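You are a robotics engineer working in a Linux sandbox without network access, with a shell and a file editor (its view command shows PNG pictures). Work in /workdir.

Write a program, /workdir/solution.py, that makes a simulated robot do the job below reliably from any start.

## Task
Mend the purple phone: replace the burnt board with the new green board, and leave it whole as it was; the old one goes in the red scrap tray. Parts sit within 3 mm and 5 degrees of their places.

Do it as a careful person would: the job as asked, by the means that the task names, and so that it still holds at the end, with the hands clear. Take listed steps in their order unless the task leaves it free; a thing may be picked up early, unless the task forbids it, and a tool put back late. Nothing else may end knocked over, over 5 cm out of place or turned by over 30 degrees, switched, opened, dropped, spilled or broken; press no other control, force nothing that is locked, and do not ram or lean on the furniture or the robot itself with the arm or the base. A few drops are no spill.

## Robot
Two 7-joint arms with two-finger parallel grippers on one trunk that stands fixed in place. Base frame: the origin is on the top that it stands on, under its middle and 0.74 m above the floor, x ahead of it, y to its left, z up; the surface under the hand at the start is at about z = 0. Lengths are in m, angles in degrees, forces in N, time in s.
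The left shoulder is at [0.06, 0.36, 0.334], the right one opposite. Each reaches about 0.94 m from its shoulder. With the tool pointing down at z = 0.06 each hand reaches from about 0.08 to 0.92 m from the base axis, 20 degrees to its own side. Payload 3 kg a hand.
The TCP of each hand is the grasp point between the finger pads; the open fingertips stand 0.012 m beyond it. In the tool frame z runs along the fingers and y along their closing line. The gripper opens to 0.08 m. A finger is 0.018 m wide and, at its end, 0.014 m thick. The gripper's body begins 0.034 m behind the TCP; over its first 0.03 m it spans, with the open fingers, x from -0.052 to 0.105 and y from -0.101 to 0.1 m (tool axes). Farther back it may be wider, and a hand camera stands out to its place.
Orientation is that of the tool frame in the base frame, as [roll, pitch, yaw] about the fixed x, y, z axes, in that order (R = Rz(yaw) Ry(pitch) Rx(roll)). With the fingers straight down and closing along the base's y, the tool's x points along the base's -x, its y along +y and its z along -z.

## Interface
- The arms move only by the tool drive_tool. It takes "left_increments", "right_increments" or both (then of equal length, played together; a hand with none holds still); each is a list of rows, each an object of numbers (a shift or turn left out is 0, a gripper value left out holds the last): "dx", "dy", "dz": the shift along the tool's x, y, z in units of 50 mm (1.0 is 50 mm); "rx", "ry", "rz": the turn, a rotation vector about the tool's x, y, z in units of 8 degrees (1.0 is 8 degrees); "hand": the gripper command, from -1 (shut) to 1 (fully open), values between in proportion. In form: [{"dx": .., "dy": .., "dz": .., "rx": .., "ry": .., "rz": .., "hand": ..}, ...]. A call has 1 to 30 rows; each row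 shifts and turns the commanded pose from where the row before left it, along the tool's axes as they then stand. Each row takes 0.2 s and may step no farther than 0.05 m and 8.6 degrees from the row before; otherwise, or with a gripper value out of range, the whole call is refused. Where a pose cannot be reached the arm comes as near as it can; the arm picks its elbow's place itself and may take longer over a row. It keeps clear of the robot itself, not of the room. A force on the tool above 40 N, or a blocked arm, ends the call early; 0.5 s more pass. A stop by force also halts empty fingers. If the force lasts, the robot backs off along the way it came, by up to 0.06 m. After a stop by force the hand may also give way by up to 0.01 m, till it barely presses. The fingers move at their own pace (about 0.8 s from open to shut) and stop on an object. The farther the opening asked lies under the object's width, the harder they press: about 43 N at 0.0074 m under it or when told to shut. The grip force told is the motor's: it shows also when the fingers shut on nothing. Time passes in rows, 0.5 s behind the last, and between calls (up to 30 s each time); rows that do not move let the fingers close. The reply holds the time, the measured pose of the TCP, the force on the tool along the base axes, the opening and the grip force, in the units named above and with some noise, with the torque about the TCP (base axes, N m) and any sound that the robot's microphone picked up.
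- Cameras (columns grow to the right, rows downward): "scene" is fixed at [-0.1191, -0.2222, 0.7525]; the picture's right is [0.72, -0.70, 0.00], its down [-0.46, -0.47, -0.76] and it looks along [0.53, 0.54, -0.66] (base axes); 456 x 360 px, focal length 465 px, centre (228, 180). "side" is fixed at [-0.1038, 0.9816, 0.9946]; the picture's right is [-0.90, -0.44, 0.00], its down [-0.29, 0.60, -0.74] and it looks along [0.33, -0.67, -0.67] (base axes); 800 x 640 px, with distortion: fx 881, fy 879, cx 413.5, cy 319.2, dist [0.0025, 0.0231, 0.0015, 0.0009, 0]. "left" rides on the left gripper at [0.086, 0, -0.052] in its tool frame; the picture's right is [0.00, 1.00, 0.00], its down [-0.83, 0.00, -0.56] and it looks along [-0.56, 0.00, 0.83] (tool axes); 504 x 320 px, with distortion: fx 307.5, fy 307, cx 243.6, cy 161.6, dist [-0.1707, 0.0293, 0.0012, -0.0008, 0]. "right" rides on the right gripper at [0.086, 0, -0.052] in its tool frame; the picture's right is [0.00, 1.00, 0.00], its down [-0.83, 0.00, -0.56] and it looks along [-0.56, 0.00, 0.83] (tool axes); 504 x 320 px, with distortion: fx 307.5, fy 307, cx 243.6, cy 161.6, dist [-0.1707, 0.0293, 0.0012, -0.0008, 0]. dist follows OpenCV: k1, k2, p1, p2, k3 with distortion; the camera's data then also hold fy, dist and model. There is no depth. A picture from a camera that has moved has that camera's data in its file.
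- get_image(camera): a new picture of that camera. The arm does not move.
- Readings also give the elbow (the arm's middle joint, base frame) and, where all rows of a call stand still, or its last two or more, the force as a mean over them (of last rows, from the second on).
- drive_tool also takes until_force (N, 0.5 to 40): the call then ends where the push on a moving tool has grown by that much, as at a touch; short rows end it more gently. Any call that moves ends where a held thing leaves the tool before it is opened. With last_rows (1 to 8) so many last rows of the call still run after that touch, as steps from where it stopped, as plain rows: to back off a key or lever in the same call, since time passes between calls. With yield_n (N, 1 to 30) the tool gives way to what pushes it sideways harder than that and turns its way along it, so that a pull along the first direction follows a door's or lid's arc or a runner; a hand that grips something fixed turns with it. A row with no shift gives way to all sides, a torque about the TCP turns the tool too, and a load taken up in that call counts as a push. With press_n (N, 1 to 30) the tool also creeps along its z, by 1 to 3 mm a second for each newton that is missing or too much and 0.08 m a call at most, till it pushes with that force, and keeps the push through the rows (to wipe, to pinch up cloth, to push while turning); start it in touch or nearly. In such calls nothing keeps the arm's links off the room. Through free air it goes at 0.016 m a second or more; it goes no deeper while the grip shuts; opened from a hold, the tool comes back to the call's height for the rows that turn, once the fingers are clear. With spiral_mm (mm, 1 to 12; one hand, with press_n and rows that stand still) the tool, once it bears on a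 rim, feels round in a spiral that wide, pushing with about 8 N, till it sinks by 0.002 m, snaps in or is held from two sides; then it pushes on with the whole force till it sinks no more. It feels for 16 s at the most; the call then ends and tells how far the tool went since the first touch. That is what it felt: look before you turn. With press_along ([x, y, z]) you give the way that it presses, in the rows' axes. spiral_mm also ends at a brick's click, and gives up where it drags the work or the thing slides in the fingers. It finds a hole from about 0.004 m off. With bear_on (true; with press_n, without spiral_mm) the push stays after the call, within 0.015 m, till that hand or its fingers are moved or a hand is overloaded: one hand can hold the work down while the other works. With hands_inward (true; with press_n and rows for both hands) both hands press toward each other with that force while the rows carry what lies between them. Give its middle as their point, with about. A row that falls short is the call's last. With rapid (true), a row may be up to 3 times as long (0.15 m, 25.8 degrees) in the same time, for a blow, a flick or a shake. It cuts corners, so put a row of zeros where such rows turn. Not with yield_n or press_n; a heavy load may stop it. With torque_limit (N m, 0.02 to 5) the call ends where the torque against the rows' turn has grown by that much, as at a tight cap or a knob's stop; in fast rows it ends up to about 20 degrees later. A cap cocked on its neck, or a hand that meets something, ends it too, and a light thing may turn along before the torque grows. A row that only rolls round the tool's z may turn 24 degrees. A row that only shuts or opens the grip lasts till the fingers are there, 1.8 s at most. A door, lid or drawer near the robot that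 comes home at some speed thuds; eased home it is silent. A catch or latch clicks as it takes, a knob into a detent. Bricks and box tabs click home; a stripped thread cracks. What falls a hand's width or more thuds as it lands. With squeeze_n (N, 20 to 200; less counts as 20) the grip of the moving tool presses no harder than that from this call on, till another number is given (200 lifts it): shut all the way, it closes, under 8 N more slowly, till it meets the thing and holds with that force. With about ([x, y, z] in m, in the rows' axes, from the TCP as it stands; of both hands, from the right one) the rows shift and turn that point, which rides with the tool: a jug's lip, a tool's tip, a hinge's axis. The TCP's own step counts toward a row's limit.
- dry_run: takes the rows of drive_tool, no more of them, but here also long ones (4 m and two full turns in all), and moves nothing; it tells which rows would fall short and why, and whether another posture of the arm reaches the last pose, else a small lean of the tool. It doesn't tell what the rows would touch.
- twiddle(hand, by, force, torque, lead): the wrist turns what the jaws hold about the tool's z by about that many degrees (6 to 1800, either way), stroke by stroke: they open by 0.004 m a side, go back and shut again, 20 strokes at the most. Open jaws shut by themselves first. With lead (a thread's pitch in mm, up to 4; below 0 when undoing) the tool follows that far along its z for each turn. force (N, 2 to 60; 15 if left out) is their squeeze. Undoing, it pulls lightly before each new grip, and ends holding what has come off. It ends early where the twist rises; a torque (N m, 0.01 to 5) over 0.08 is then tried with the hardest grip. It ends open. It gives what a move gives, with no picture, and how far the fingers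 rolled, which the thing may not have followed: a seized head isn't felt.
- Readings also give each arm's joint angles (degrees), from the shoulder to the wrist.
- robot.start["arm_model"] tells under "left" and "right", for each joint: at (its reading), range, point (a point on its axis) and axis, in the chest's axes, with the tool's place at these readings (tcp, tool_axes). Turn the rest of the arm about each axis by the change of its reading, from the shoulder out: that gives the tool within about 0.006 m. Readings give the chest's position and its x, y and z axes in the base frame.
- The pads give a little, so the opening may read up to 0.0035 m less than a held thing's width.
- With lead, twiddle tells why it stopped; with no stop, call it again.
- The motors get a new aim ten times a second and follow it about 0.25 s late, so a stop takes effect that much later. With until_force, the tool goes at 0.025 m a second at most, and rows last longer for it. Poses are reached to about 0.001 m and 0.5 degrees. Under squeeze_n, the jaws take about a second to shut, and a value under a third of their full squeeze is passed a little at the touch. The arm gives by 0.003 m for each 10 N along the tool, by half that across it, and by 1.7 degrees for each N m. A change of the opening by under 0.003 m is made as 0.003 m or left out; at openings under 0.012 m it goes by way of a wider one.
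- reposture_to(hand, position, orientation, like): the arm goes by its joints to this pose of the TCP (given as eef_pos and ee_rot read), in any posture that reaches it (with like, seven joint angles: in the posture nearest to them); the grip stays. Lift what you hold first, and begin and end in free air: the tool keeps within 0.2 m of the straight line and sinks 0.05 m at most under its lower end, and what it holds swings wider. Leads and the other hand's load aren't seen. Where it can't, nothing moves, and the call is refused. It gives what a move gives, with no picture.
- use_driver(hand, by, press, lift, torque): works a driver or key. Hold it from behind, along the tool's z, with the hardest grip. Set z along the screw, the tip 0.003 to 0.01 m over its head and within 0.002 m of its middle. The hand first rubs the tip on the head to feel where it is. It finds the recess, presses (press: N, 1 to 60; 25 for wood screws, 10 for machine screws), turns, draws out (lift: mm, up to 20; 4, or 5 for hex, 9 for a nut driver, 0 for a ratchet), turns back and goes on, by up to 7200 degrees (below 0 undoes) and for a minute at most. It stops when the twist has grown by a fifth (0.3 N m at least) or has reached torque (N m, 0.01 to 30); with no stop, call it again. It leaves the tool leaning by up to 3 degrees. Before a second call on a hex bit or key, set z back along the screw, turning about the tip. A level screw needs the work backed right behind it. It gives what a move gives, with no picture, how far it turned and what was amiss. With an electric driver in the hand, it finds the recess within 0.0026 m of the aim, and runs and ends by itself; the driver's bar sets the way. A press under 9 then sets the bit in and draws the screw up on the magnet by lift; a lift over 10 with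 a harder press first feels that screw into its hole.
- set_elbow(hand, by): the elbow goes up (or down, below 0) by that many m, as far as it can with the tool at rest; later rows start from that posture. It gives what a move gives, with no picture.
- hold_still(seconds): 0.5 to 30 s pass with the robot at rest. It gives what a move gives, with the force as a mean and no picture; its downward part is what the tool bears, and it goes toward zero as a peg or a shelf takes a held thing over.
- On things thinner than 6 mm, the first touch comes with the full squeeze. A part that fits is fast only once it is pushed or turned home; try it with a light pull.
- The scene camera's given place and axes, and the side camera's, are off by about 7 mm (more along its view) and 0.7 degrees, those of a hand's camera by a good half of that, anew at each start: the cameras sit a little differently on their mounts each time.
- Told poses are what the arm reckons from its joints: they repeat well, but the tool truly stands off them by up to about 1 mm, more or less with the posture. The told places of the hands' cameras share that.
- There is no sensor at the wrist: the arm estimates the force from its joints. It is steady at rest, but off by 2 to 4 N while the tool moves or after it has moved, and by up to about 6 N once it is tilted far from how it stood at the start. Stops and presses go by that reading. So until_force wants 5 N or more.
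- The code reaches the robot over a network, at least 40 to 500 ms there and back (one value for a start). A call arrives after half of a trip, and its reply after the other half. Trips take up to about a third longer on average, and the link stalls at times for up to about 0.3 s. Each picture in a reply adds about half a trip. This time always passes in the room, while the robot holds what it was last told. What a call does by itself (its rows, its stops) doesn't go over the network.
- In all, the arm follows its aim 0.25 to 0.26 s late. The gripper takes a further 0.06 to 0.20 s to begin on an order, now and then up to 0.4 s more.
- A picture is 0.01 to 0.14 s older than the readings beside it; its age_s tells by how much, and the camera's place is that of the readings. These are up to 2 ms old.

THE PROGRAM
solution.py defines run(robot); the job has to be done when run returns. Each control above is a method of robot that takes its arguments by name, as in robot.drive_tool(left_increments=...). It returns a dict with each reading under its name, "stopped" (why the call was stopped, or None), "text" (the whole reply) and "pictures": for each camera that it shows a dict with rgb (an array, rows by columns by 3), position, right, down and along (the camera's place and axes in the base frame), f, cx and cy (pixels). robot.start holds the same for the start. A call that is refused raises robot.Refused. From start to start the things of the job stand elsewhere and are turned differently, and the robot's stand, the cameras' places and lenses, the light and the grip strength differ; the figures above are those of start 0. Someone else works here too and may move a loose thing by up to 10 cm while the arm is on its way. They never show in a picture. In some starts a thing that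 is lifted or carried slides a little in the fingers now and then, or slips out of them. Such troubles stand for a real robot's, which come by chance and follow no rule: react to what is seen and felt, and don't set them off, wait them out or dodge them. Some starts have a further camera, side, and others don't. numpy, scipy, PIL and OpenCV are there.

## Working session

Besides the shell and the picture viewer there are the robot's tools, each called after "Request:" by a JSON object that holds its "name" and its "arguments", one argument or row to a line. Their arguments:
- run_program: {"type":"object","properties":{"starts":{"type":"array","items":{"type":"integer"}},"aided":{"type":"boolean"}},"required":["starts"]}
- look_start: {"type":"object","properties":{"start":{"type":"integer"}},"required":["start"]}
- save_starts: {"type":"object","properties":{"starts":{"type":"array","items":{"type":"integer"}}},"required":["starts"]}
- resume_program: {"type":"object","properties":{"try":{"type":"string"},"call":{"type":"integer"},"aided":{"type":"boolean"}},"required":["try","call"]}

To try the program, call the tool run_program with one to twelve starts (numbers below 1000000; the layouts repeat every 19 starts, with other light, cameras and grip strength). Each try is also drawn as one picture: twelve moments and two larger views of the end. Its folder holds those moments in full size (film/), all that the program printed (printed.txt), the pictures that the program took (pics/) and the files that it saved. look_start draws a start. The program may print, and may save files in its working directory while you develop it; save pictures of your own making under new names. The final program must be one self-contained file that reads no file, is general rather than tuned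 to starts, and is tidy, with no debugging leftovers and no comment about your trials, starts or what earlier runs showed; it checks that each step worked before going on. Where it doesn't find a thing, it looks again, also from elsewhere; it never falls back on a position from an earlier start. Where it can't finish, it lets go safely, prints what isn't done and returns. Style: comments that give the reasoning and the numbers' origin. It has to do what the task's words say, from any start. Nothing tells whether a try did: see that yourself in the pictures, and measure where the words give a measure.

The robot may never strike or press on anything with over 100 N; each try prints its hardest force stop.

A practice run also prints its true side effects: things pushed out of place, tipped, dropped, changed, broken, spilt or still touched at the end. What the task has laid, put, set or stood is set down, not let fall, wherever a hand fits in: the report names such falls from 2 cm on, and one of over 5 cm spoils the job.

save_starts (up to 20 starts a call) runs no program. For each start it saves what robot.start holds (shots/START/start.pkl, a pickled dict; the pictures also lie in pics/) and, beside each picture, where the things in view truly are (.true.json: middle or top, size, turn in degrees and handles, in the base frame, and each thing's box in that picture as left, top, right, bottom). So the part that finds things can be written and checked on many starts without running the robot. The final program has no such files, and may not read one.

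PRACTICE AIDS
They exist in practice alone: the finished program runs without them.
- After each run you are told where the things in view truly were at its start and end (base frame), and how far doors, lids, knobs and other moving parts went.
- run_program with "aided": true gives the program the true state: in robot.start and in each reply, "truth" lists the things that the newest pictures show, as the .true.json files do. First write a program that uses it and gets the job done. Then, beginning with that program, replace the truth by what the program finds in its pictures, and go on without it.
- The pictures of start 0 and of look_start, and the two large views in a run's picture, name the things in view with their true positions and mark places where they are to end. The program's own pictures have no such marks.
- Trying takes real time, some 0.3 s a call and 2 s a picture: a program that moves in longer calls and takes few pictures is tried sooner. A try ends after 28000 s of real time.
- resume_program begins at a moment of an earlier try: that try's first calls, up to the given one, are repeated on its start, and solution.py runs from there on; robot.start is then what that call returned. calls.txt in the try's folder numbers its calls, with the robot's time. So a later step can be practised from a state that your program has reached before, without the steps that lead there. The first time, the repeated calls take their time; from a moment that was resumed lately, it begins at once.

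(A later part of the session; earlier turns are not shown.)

Request:
{"name": "run_program", "arguments": {
  "starts": [1000,1001,1002,1003,1004,1005,1006,1007,1008,1009,1010,1011]
}}

```text
start 1000: the program ran to its end; ended at 555 s after 408 calls; force stops 0; side effects: none; picture: runs/085_start1000/film.png
truly, at the start (base frame, m): new green board middle [0.247, 0.19, 0.016], turned -89.0 degrees; purple back cover middle [0.325, 0.05, 0.035], turned -90.0 degrees; scrap top [0.38, 0.205, 0.004], turned -90.0 degrees; leaflet middle [0.594, 0.144, 0.133], turned -83.0 degrees; red scrap tray middle [0.38, 0.205, 0.01], turned -90.0 degrees; clamped phone middle [0.329, 0.05, 0.019], turned -90.0 degrees; green battery cell middle [0.362, -0.355, 0.013], turned -90.0 degrees; port board rest middle [0.245, 0.19, 0.007], turned -89.0 degrees; green battery cell middle [0.324, -0.355, 0.013], turned -90.0 degrees; white cell rest middle [0.305, -0.355, 0.003], turned -90.0 degrees
truly, at the end (base frame, m): new green board middle [0.28, 0.048, 0.034], turned -90.0 degrees; purple back cover middle [0.324, 0.049, 0.035], turned -89.0 degrees; burnt board middle [0.38, 0.206, 0.007], turned -90.0 degrees; scrap top [0.38, 0.205, 0.004], turned -90.0 degrees; clamped phone middle [0.328, 0.049, 0.019], turned -89.0 degrees; port board rest middle [0.245, 0.19, 0.007], turned -89.0 degrees; red scrap tray middle [0.38, 0.205, 0.01], turned -90.0 degrees; leaflet middle [0.594, 0.144, 0.133], turned -83.0 degrees; green battery cell middle [0.324, -0.355, 0.013], turned -90.0 degrees; green battery cell middle [0.362, -0.355, 0.013], turned -90.0 degrees; green battery cell middle [0.286, -0.355, 0.013], turned -90.0 degrees; white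 cell rest middle [0.305, -0.355, 0.003], turned -90.0 degrees
battery: it left the fingers; trying again
battery: the fingers did not get round it; trying again
battery: the fingers did not get round it; trying again
battery: it has to be gripped anew
battery: it left the fingers; trying again
aerial: the fingers closed to 33 mm; trying again
The phone is whole with its new board, and the burnt one is in the scrap tray.

start 1001: the program ran to its end; ended at 431 s after 297 calls; force stops 0; side effects: none; picture: runs/085_start1001/film.png
truly, at the start (base frame, m): new green board middle [0.209, 0.169, 0.016], turned -110.0 degrees; purple back cover middle [0.325, 0.05, 0.035], turned -90.0 degrees; scrap top [0.38, 0.205, 0.004], turned -90.0 degrees; leaflet middle [0.579, -0.024, 0.133], turned -92.0 degrees; red scrap tray middle [0.38, 0.205, 0.01], turned -90.0 degrees; clamped phone middle [0.329, 0.05, 0.019], turned -90.0 degrees; port board rest middle [0.207, 0.169, 0.007], turned -110.0 degrees
truly, at the end (base frame, m): new green board middle [0.281, 0.048, 0.034], turned -89.0 degrees; purple back cover middle [0.325, 0.049, 0.035], turned -89.0 degrees; burnt board middle [0.38, 0.205, 0.007], turned -90.0 degrees; scrap top [0.38, 0.206, 0.004], turned -90.0 degrees; clamped phone middle [0.329, 0.049, 0.019], turned -90.0 degrees; red scrap tray middle [0.38, 0.206, 0.01], turned -90.0 degrees; port board rest middle [0.207, 0.169, 0.007], turned -110.0 degrees; leaflet middle [0.579, -0.024, 0.133], turned -92.0 degrees; green battery cell middle [0.286, -0.355, 0.013], turned -90.0 degrees; white cell rest middle [0.305, -0.355, 0.003], turned -90.0 degrees; green battery cell middle [0.248, -0.355, 0.013], turned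 -90.0 degrees
The phone is whole with its new board, and the burnt one is in the scrap tray.

start 1002: the program ran to its end; ended at 385 s after 284 calls; force stops 0; side effects: none; picture: runs/085_start1002/film.png
truly, at the start (base frame, m): new green board middle [0.276, 0.197, 0.016], turned -83.0 degrees; purple back cover middle [0.325, 0.05, 0.035], turned -90.0 degrees; scrap top [0.38, 0.205, 0.004], turned -90.0 degrees; leaflet middle [0.606, 0.017, 0.133], turned -85.0 degrees; clamped phone middle [0.329, 0.05, 0.019], turned -90.0 degrees; red scrap tray middle [0.38, 0.205, 0.01], turned -90.0 degrees
truly, at the end (base frame, m): new green board middle [0.28, 0.049, 0.034], turned -90.0 degrees; purple back cover middle [0.324, 0.049, 0.035], turned -90.0 degrees; burnt board middle [0.381, 0.205, 0.007], turned -90.0 degrees; scrap top [0.38, 0.206, 0.004], turned -90.0 degrees; clamped phone middle [0.328, 0.049, 0.019], turned -90.0 degrees; port board rest middle [0.274, 0.197, 0.007], turned -83.0 degrees; red scrap tray middle [0.38, 0.206, 0.01], turned -90.0 degrees; leaflet middle [0.606, 0.017, 0.133], turned -85.0 degrees
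The phone is whole with its new board, and the burnt one is in the scrap tray.

start 1003: the program ran to its end; ended at 395 s after 320 calls; force stops 0; side effects: none; picture: runs/085_start1003/film.png
truly, at the start (base frame, m): new green board middle [0.272, 0.305, 0.016], turned -115.0 degrees; purple back cover middle [0.325, 0.1, 0.035], turned -90.0 degrees; scrap top [0.38, 0.255, 0.004], turned -90.0 degrees; leaflet middle [0.591, 0.223, 0.133], turned -91.0 degrees; clamped phone middle [0.329, 0.1, 0.019], turned -90.0 degrees; red scrap tray middle [0.38, 0.255, 0.01], turned -90.0 degrees; port board rest middle [0.27, 0.306, 0.007], turned -115.0 degrees; green battery cell middle [0.362, -0.305, 0.013], turned -90.0 degrees; green battery cell middle [0.324, -0.305, 0.013], turned -90.0 degrees
truly, at the end (base frame, m): new green board middle [0.28, 0.099, 0.034], turned -90.0 degrees; purple back cover middle [0.324, 0.099, 0.035], turned -90.0 degrees; burnt board middle [0.381, 0.255, 0.007], turned -90.0 degrees; scrap top [0.38, 0.255, 0.004], turned -90.0 degrees; clamped phone middle [0.328, 0.099, 0.019], turned -90.0 degrees; red scrap tray middle [0.38, 0.255, 0.01], turned -90.0 degrees; port board rest middle [0.27, 0.306, 0.007], turned -115.0 degrees; leaflet middle [0.591, 0.223, 0.133], turned -91.0 degrees; green battery cell middle [0.324, -0.305, 0.013], turned -90.0 degrees; green battery cell middle [0.286, -0.305, 0.013], turned -90.0 degrees; green battery cell middle [0.362, -0.305, 0.013], turned -90.0 degrees; white cell rest middle [0.305, -0.305, 0.003], turned -90.0 degrees
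new board: it has to be gripped anew
The phone is whole with its new board, and the burnt one is in the scrap tray.

start 1004: the program ran to its end; ended at 556 s after 384 calls; force stops 0; side effects: none; picture: runs/085_start1004/film.png
truly, at the start (base frame, m): new green board middle [0.166, 0.218, 0.016], turned -89.0 degrees; purple back cover middle [0.275, 0.1, 0.035], turned -90.0 degrees; scrap top [0.33, 0.255, 0.004], turned -90.0 degrees; leaflet middle [0.569, 0.176, 0.133], turned -91.0 degrees; clamped phone middle [0.279, 0.1, 0.019], turned -90.0 degrees; red scrap tray middle [0.33, 0.255, 0.01], turned -90.0 degrees
truly, at the end (base frame, m): new green board middle [0.231, 0.099, 0.034], turned -89.0 degrees; purple back cover middle [0.275, 0.099, 0.035], turned -90.0 degrees; burnt board middle [0.331, 0.255, 0.007], turned -90.0 degrees; scrap top [0.33, 0.256, 0.004], turned -90.0 degrees; clamped phone middle [0.279, 0.099, 0.019], turned -90.0 degrees; port board rest middle [0.164, 0.218, 0.007], turned -89.0 degrees; red scrap tray middle [0.33, 0.256, 0.01], turned -90.0 degrees; leaflet middle [0.569, 0.176, 0.133], turned -91.0 degrees
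new board: it has to be gripped anew
The phone is whole with its new board, and the burnt one is in the scrap tray.

start 1005: the program ran to its end; ended at 373 s after 308 calls; force stops 0; side effects: none; picture: runs/085_start1005/film.png
truly, at the start (base frame, m): new green board middle [0.292, 0.204, 0.016], turned -79.0 degrees; purple back cover middle [0.325, 0.05, 0.035], turned -90.0 degrees; scrap top [0.38, 0.205, 0.004], turned -90.0 degrees; leaflet middle [0.552, 0.034, 0.133], turned -93.0 degrees; red scrap tray middle [0.38, 0.205, 0.01], turned -90.0 degrees; port board rest middle [0.29, 0.203, 0.007], turned -79.0 degrees; clamped phone middle [0.329, 0.05, 0.019], turned -90.0 degrees
truly, at the end (base frame, m): new green board middle [0.28, 0.049, 0.034], turned -89.0 degrees; purple back cover middle [0.324, 0.049, 0.035], turned -90.0 degrees; burnt board middle [0.381, 0.206, 0.007], turned -90.0 degrees; scrap top [0.38, 0.205, 0.004], turned -90.0 degrees; clamped phone middle [0.328, 0.049, 0.019], turned -90.0 degrees; leaflet middle [0.552, 0.034, 0.133], turned -93.0 degrees; port board rest middle [0.29, 0.203, 0.007], turned -79.0 degrees; red scrap tray middle [0.38, 0.205, 0.01], turned -90.0 degrees; green battery cell middle [0.324, -0.355, 0.013], turned -90.0 degrees; green battery cell middle [0.362, -0.355, 0.013], turned -90.0 degrees; white cell rest middle [0.305, -0.355, 0.003], turned -90.0 degrees
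The phone is whole with its new board, and the burnt one is in the scrap tray.

start 1006: the program ran to its end; ended at 476 s after 340 calls; force stops 0; side effects: none; picture: runs/085_start1006/film.png
truly, at the start (base frame, m): new green board middle [0.283, 0.231, 0.016], turned -112.0 degrees; purple back cover middle [0.325, 0.05, 0.035], turned -90.0 degrees; scrap top [0.38, 0.205, 0.004], turned -90.0 degrees; leaflet middle [0.586, 0.052, 0.133], turned -93.0 degrees; red scrap tray middle [0.38, 0.205, 0.01], turned -90.0 degrees; clamped phone middle [0.329, 0.05, 0.019], turned -90.0 degrees; port board rest middle [0.281, 0.232, 0.007], turned -112.0 degrees; green battery cell middle [0.362, -0.355, 0.013], turned -90.0 degrees; green battery cell middle [0.324, -0.355, 0.013], turned -90.0 degrees
truly, at the end (base frame, m): new green board middle [0.281, 0.05, 0.034], turned -90.0 degrees; purple back cover middle [0.325, 0.05, 0.035], turned -90.0 degrees; burnt board middle [0.381, 0.206, 0.007], turned -89.0 degrees; scrap top [0.38, 0.206, 0.004], turned -90.0 degrees; clamped phone middle [0.329, 0.05, 0.019], turned -90.0 degrees; red scrap tray middle [0.38, 0.206, 0.01], turned -90.0 degrees; port board rest middle [0.281, 0.232, 0.007], turned -112.0 degrees; leaflet middle [0.586, 0.052, 0.133], turned -93.0 degrees; green battery cell middle [0.324, -0.355, 0.013], turned -90.0 degrees; green battery cell middle [0.362, -0.355, 0.013], turned -90.0 degrees; green battery cell middle [0.286, -0.355, 0.013], turned -90.0 degrees; white cell rest middle [0.305, -0.355, 0.003], turned -90.0 degrees
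battery: it left the fingers; trying again
battery: it left the fingers; trying again
The phone is whole with its new board, and the burnt one is in the scrap tray.

start 1007: the program ran to its end; ended at 395 s after 319 calls; force stops 0; side effects: none; picture: runs/085_start1007/film.png
truly, at the start (base frame, m): new green board middle [0.239, 0.234, 0.016], turned -79.0 degrees; purple back cover middle [0.325, 0.1, 0.035], turned -90.0 degrees; scrap top [0.38, 0.255, 0.004], turned -90.0 degrees; leaflet middle [0.582, 0.171, 0.133], turned -93.0 degrees; red scrap tray middle [0.38, 0.255, 0.01], turned -90.0 degrees; clamped phone middle [0.329, 0.1, 0.019], turned -90.0 degrees; port board rest middle [0.237, 0.234, 0.007], turned -79.0 degrees
truly, at the end (base frame, m): new green board middle [0.28, 0.098, 0.034], turned -89.0 degrees; purple back cover middle [0.324, 0.098, 0.035], turned -89.0 degrees; burnt board middle [0.381, 0.255, 0.007], turned -90.0 degrees; scrap top [0.38, 0.255, 0.004], turned -90.0 degrees; clamped phone middle [0.328, 0.098, 0.019], turned -89.0 degrees; port board rest middle [0.237, 0.234, 0.007], turned -79.0 degrees; red scrap tray middle [0.38, 0.255, 0.01], turned -90.0 degrees; leaflet middle [0.582, 0.171, 0.133], turned -93.0 degrees; green battery cell middle [0.324, -0.305, 0.013], turned -90.0 degrees; green battery cell middle [0.362, -0.305, 0.013], turned -90.0 degrees; green battery cell middle [0.286, -0.305, 0.013], turned -90.0 degrees; white cell rest middle [0.305, -0.305, 0.003], turned -90.0 degrees
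The phone is whole with its new board, and the burnt one is in the scrap tray.

start 1008: the program ran to its end; ended at 367 s after 306 calls; force stops 1, the hardest at 40 N; side effects: none; picture: runs/085_start1008/film.png
truly, at the start (base frame, m): new green board middle [0.255, 0.213, 0.016], turned -77.0 degrees; purple back cover middle [0.325, 0.05, 0.035], turned -90.0 degrees; scrap top [0.38, 0.205, 0.004], turned -90.0 degrees; leaflet middle [0.562, -0.012, 0.133], turned -86.0 degrees; red scrap tray middle [0.38, 0.205, 0.01], turned -90.0 degrees; port board rest middle [0.253, 0.212, 0.007], turned -77.0 degrees
truly, at the end (base frame, m): new green board middle [0.281, 0.05, 0.034], turned -90.0 degrees; purple back cover middle [0.325, 0.05, 0.035], turned -90.0 degrees; burnt board middle [0.38, 0.206, 0.007], turned -90.0 degrees; scrap top [0.38, 0.206, 0.004], turned -90.0 degrees; clamped phone middle [0.329, 0.05, 0.019], turned -90.0 degrees; red scrap tray middle [0.38, 0.206, 0.01], turned -90.0 degrees; port board rest middle [0.253, 0.212, 0.007], turned -77.0 degrees; leaflet middle [0.562, -0.012, 0.133], turned -86.0 degrees
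battery: it left the fingers; trying again
The phone is whole with its new board, and the burnt one is in the scrap tray.

start 1009: the program ran to its end; ended at 327 s after 309 calls; force stops 0; side effects: none; picture: runs/085_start1009/film.png
truly, at the start (base frame, m): new green board middle [0.246, 0.309, 0.016], turned -95.0 degrees; purple back cover middle [0.325, 0.15, 0.035], turned -90.0 degrees; scrap top [0.38, 0.305, 0.004], turned -90.0 degrees; leaflet middle [0.591, 0.198, 0.133], turned -95.0 degrees; red scrap tray middle [0.38, 0.305, 0.01], turned -90.0 degrees; port board rest middle [0.243, 0.309, 0.007], turned -95.0 degrees; clamped phone middle [0.329, 0.15, 0.019], turned -90.0 degrees
truly, at the end (base frame, m): new green board middle [0.281, 0.149, 0.034], turned -89.0 degrees; purple back cover middle [0.325, 0.149, 0.035], turned -90.0 degrees; burnt board middle [0.38, 0.305, 0.007], turned -90.0 degrees; scrap top [0.38, 0.306, 0.004], turned -90.0 degrees; clamped phone middle [0.329, 0.149, 0.019], turned -90.0 degrees; red scrap tray middle [0.38, 0.306, 0.01], turned -90.0 degrees; port board rest middle [0.243, 0.309, 0.007], turned -95.0 degrees; leaflet middle [0.591, 0.198, 0.133], turned -95.0 degrees
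new board: it has to be gripped anew
The phone is whole with its new board, and the burnt one is in the scrap tray.

start 1010: the program ran to its end; ended at 400 s after 304 calls; force stops 0; side effects: none; picture: runs/085_start1010/film.png
truly, at the start (base frame, m): new green board middle [0.234, 0.17, 0.016], turned -102.0 degrees; purple back cover middle [0.325, 0.05, 0.035], turned -90.0 degrees; scrap top [0.38, 0.205, 0.004], turned -90.0 degrees; leaflet middle [0.564, 0.005, 0.133], turned -97.0 degrees; red scrap tray middle [0.38, 0.205, 0.01], turned -90.0 degrees; clamped phone middle [0.329, 0.05, 0.019], turned -90.0 degrees
truly, at the end (base frame, m): new green board middle [0.28, 0.048, 0.034], turned -89.0 degrees; purple back cover middle [0.324, 0.048, 0.035], turned -89.0 degrees; burnt board middle [0.381, 0.205, 0.007], turned -90.0 degrees; scrap top [0.38, 0.206, 0.004], turned -90.0 degrees; clamped phone middle [0.328, 0.048, 0.019], turned -89.0 degrees; port board rest middle [0.232, 0.171, 0.007], turned -102.0 degrees; red scrap tray middle [0.38, 0.206, 0.01], turned -90.0 degrees; leaflet middle [0.564, 0.005, 0.133], turned -97.0 degrees; green battery cell middle [0.324, -0.355, 0.013], turned -90.0 degrees; green battery cell middle [0.362, -0.355, 0.013], turned -90.0 degrees; green battery cell middle [0.286, -0.355, 0.013], turned -90.0 degrees; white cell rest middle [0.305, -0.355, 0.003], turned -90.0 degrees
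The phone is whole with its new board, and the burnt one is in the scrap tray.

start 1011: the program ran to its end; ended at 346 s after 315 calls; force stops 0; side effects: none; picture: runs/085_start1011/film.png
truly, at the start (base frame, m): new green board middle [0.312, 0.246, 0.016], turned -60.0 degrees; purple back cover middle [0.325, 0.05, 0.035], turned -90.0 degrees; scrap top [0.165, 0.187, 0.004], turned 65.0 degrees; leaflet middle [0.561, 0.028, 0.133], turned -88.0 degrees; clamped phone middle [0.329, 0.05, 0.019], turned -90.0 degrees; port board rest middle [0.31, 0.244, 0.007], turned -60.0 degrees
truly, at the end (base frame, m): new green board middle [0.281, 0.049, 0.034], turned -90.0 degrees; purple back cover middle [0.325, 0.049, 0.035], turned -90.0 degrees; burnt board middle [0.165, 0.186, 0.007], turned -114.0 degrees; scrap top [0.165, 0.187, 0.004], turned 65.0 degrees; clamped phone middle [0.329, 0.049, 0.019], turned -90.0 degrees; leaflet middle [0.561, 0.028, 0.133], turned -88.0 degrees; port board rest middle [0.31, 0.244, 0.007], turned -60.0 degrees; red scrap tray middle [0.165, 0.187, 0.01], turned 65.0 degrees; green battery cell middle [0.324, -0.355, 0.013], turned -90.0 degrees; green battery cell middle [0.286, -0.355, 0.013], turned -90.0 degrees; white cell rest middle [0.305, -0.355, 0.003], turned -90.0 degrees; green battery cell middle [0.248, -0.355, 0.013], turned -90.0 degrees
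The phone is whole with its new board, and the burnt one is in the scrap tray.
```

View /workdir/runs/085_start1000/film.png

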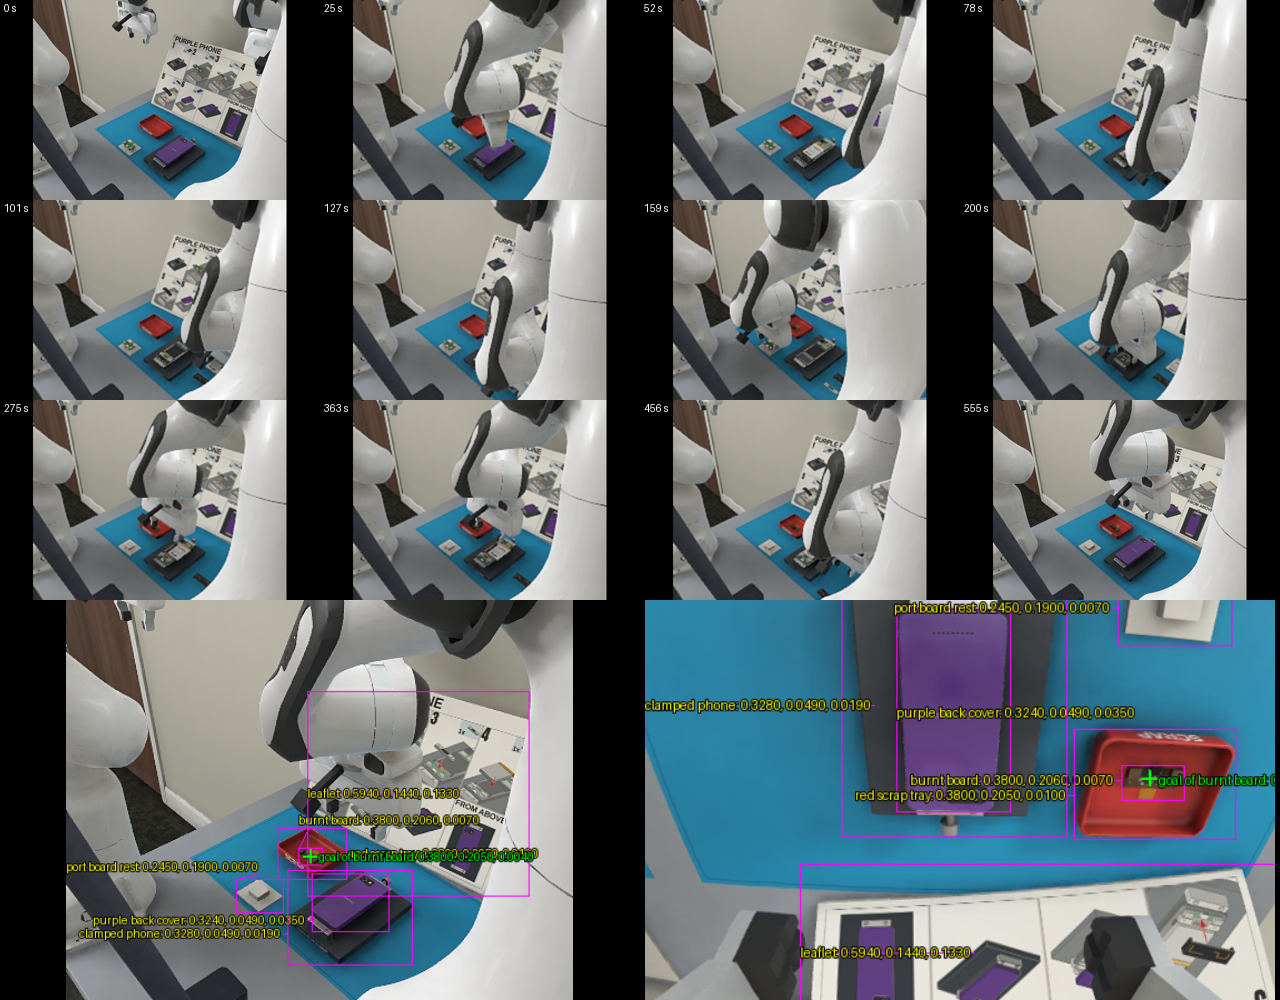

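```bash
cd /workdir; for s in 1000 1001 1008; do ls runs/085_start$s/pics/*.png | wc -l; ls runs/085_start$s/pics | tail -4; done; ls runs/085_start1008 runs/085_start1008/film; grep -v -E "drive_tool$|get_image$|dry_run$" runs/085_start1008/calls.txt | cut -c1-200
```

```text
90
432_right.json
432_right.png
449_right.json
449_right.png
68
324_right.json
324_right.png
337_right.json
337_right.png
72
325_right.json
325_right.png
338_right.json
338_right.png
runs/085_start1008:
calls.txt
film
film.png
pics
printed.txt
solution.py

runs/085_start1008/film:
00_0s.png
01_16s.png
02_54s.png
03_70s.png
04_88s.png
05_106s.png
06_161s.png
07_189s.png
08_222s.png
09_265s.png
10_331s.png
11_367s.png
5 10.2 s reposture_to
```

```bash
cd /workdir; cat > dev/sheet.py <<'E'
import sys,glob,cv2,numpy as np
run,back=sys.argv[1],[int(b) for b in sys.argv[2].split(',')]
tiles=[]
for d in sorted(glob.glob(f'/workdir/runs/{run}_start*')):
    p=sorted(glob.glob(d+'/pics/*_right.png'))
    for b in back:
        im=cv2.imread(p[-b])[:300,110:390].copy()
        cv2.putText(im,d.split('start')[-1],(3,14),0,0.5,(0,255,255),1); tiles.append(im)
n=6
while len(tiles)%n: tiles.append(tiles[0]*0)
cv2.imwrite('/workdir/tmp/a.png',np.vstack([np.hstack(tiles[i:i+n]) for i in range(0,len(tiles),n)]))
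E
python dev/sheet.py 085 12,6
```

```text
(no output)
```

View /workdir/tmp/a.png

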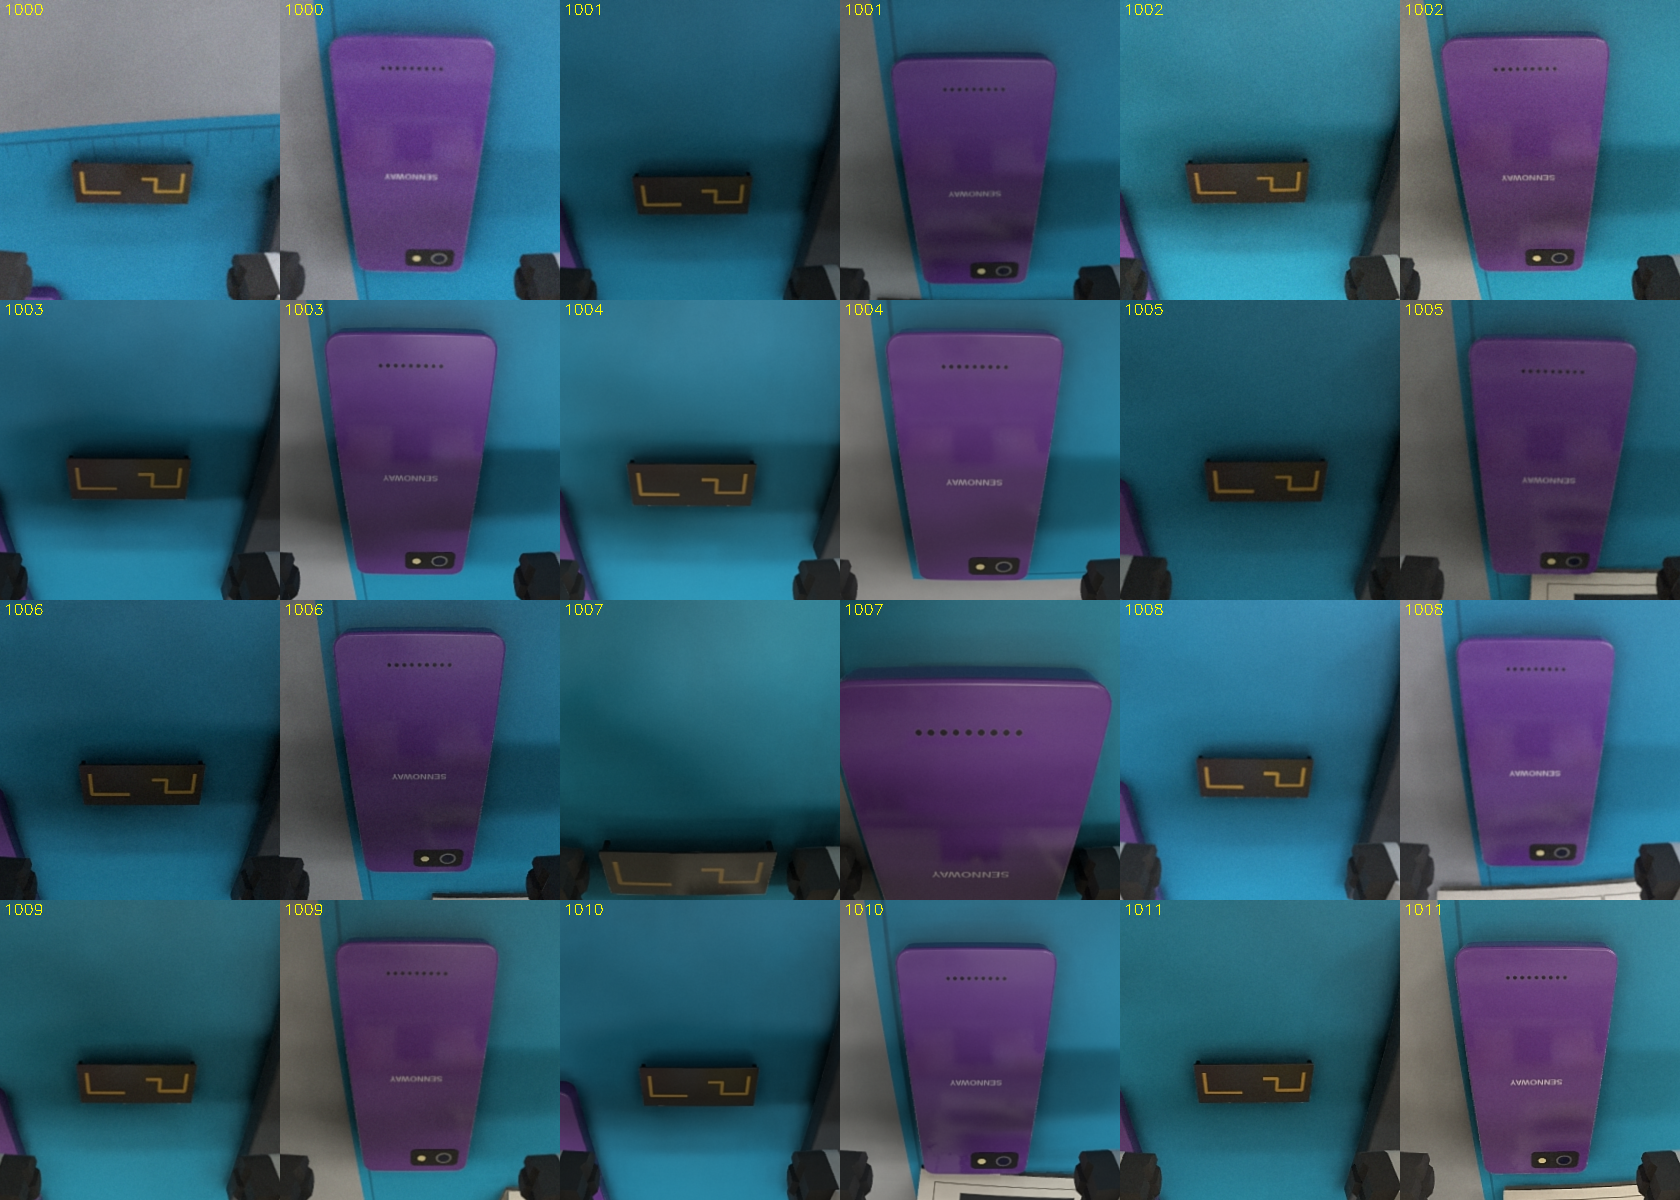

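```bash
cd /workdir; sed -i 's/for b in back:/for b in [b+(d.endswith("1007")) for b in back]:/; s/\[:300,110:390\]/[20:320,110:390]/' dev/sheet.py; python dev/sheet.py 085 13,7
```

```text
(no output)
```

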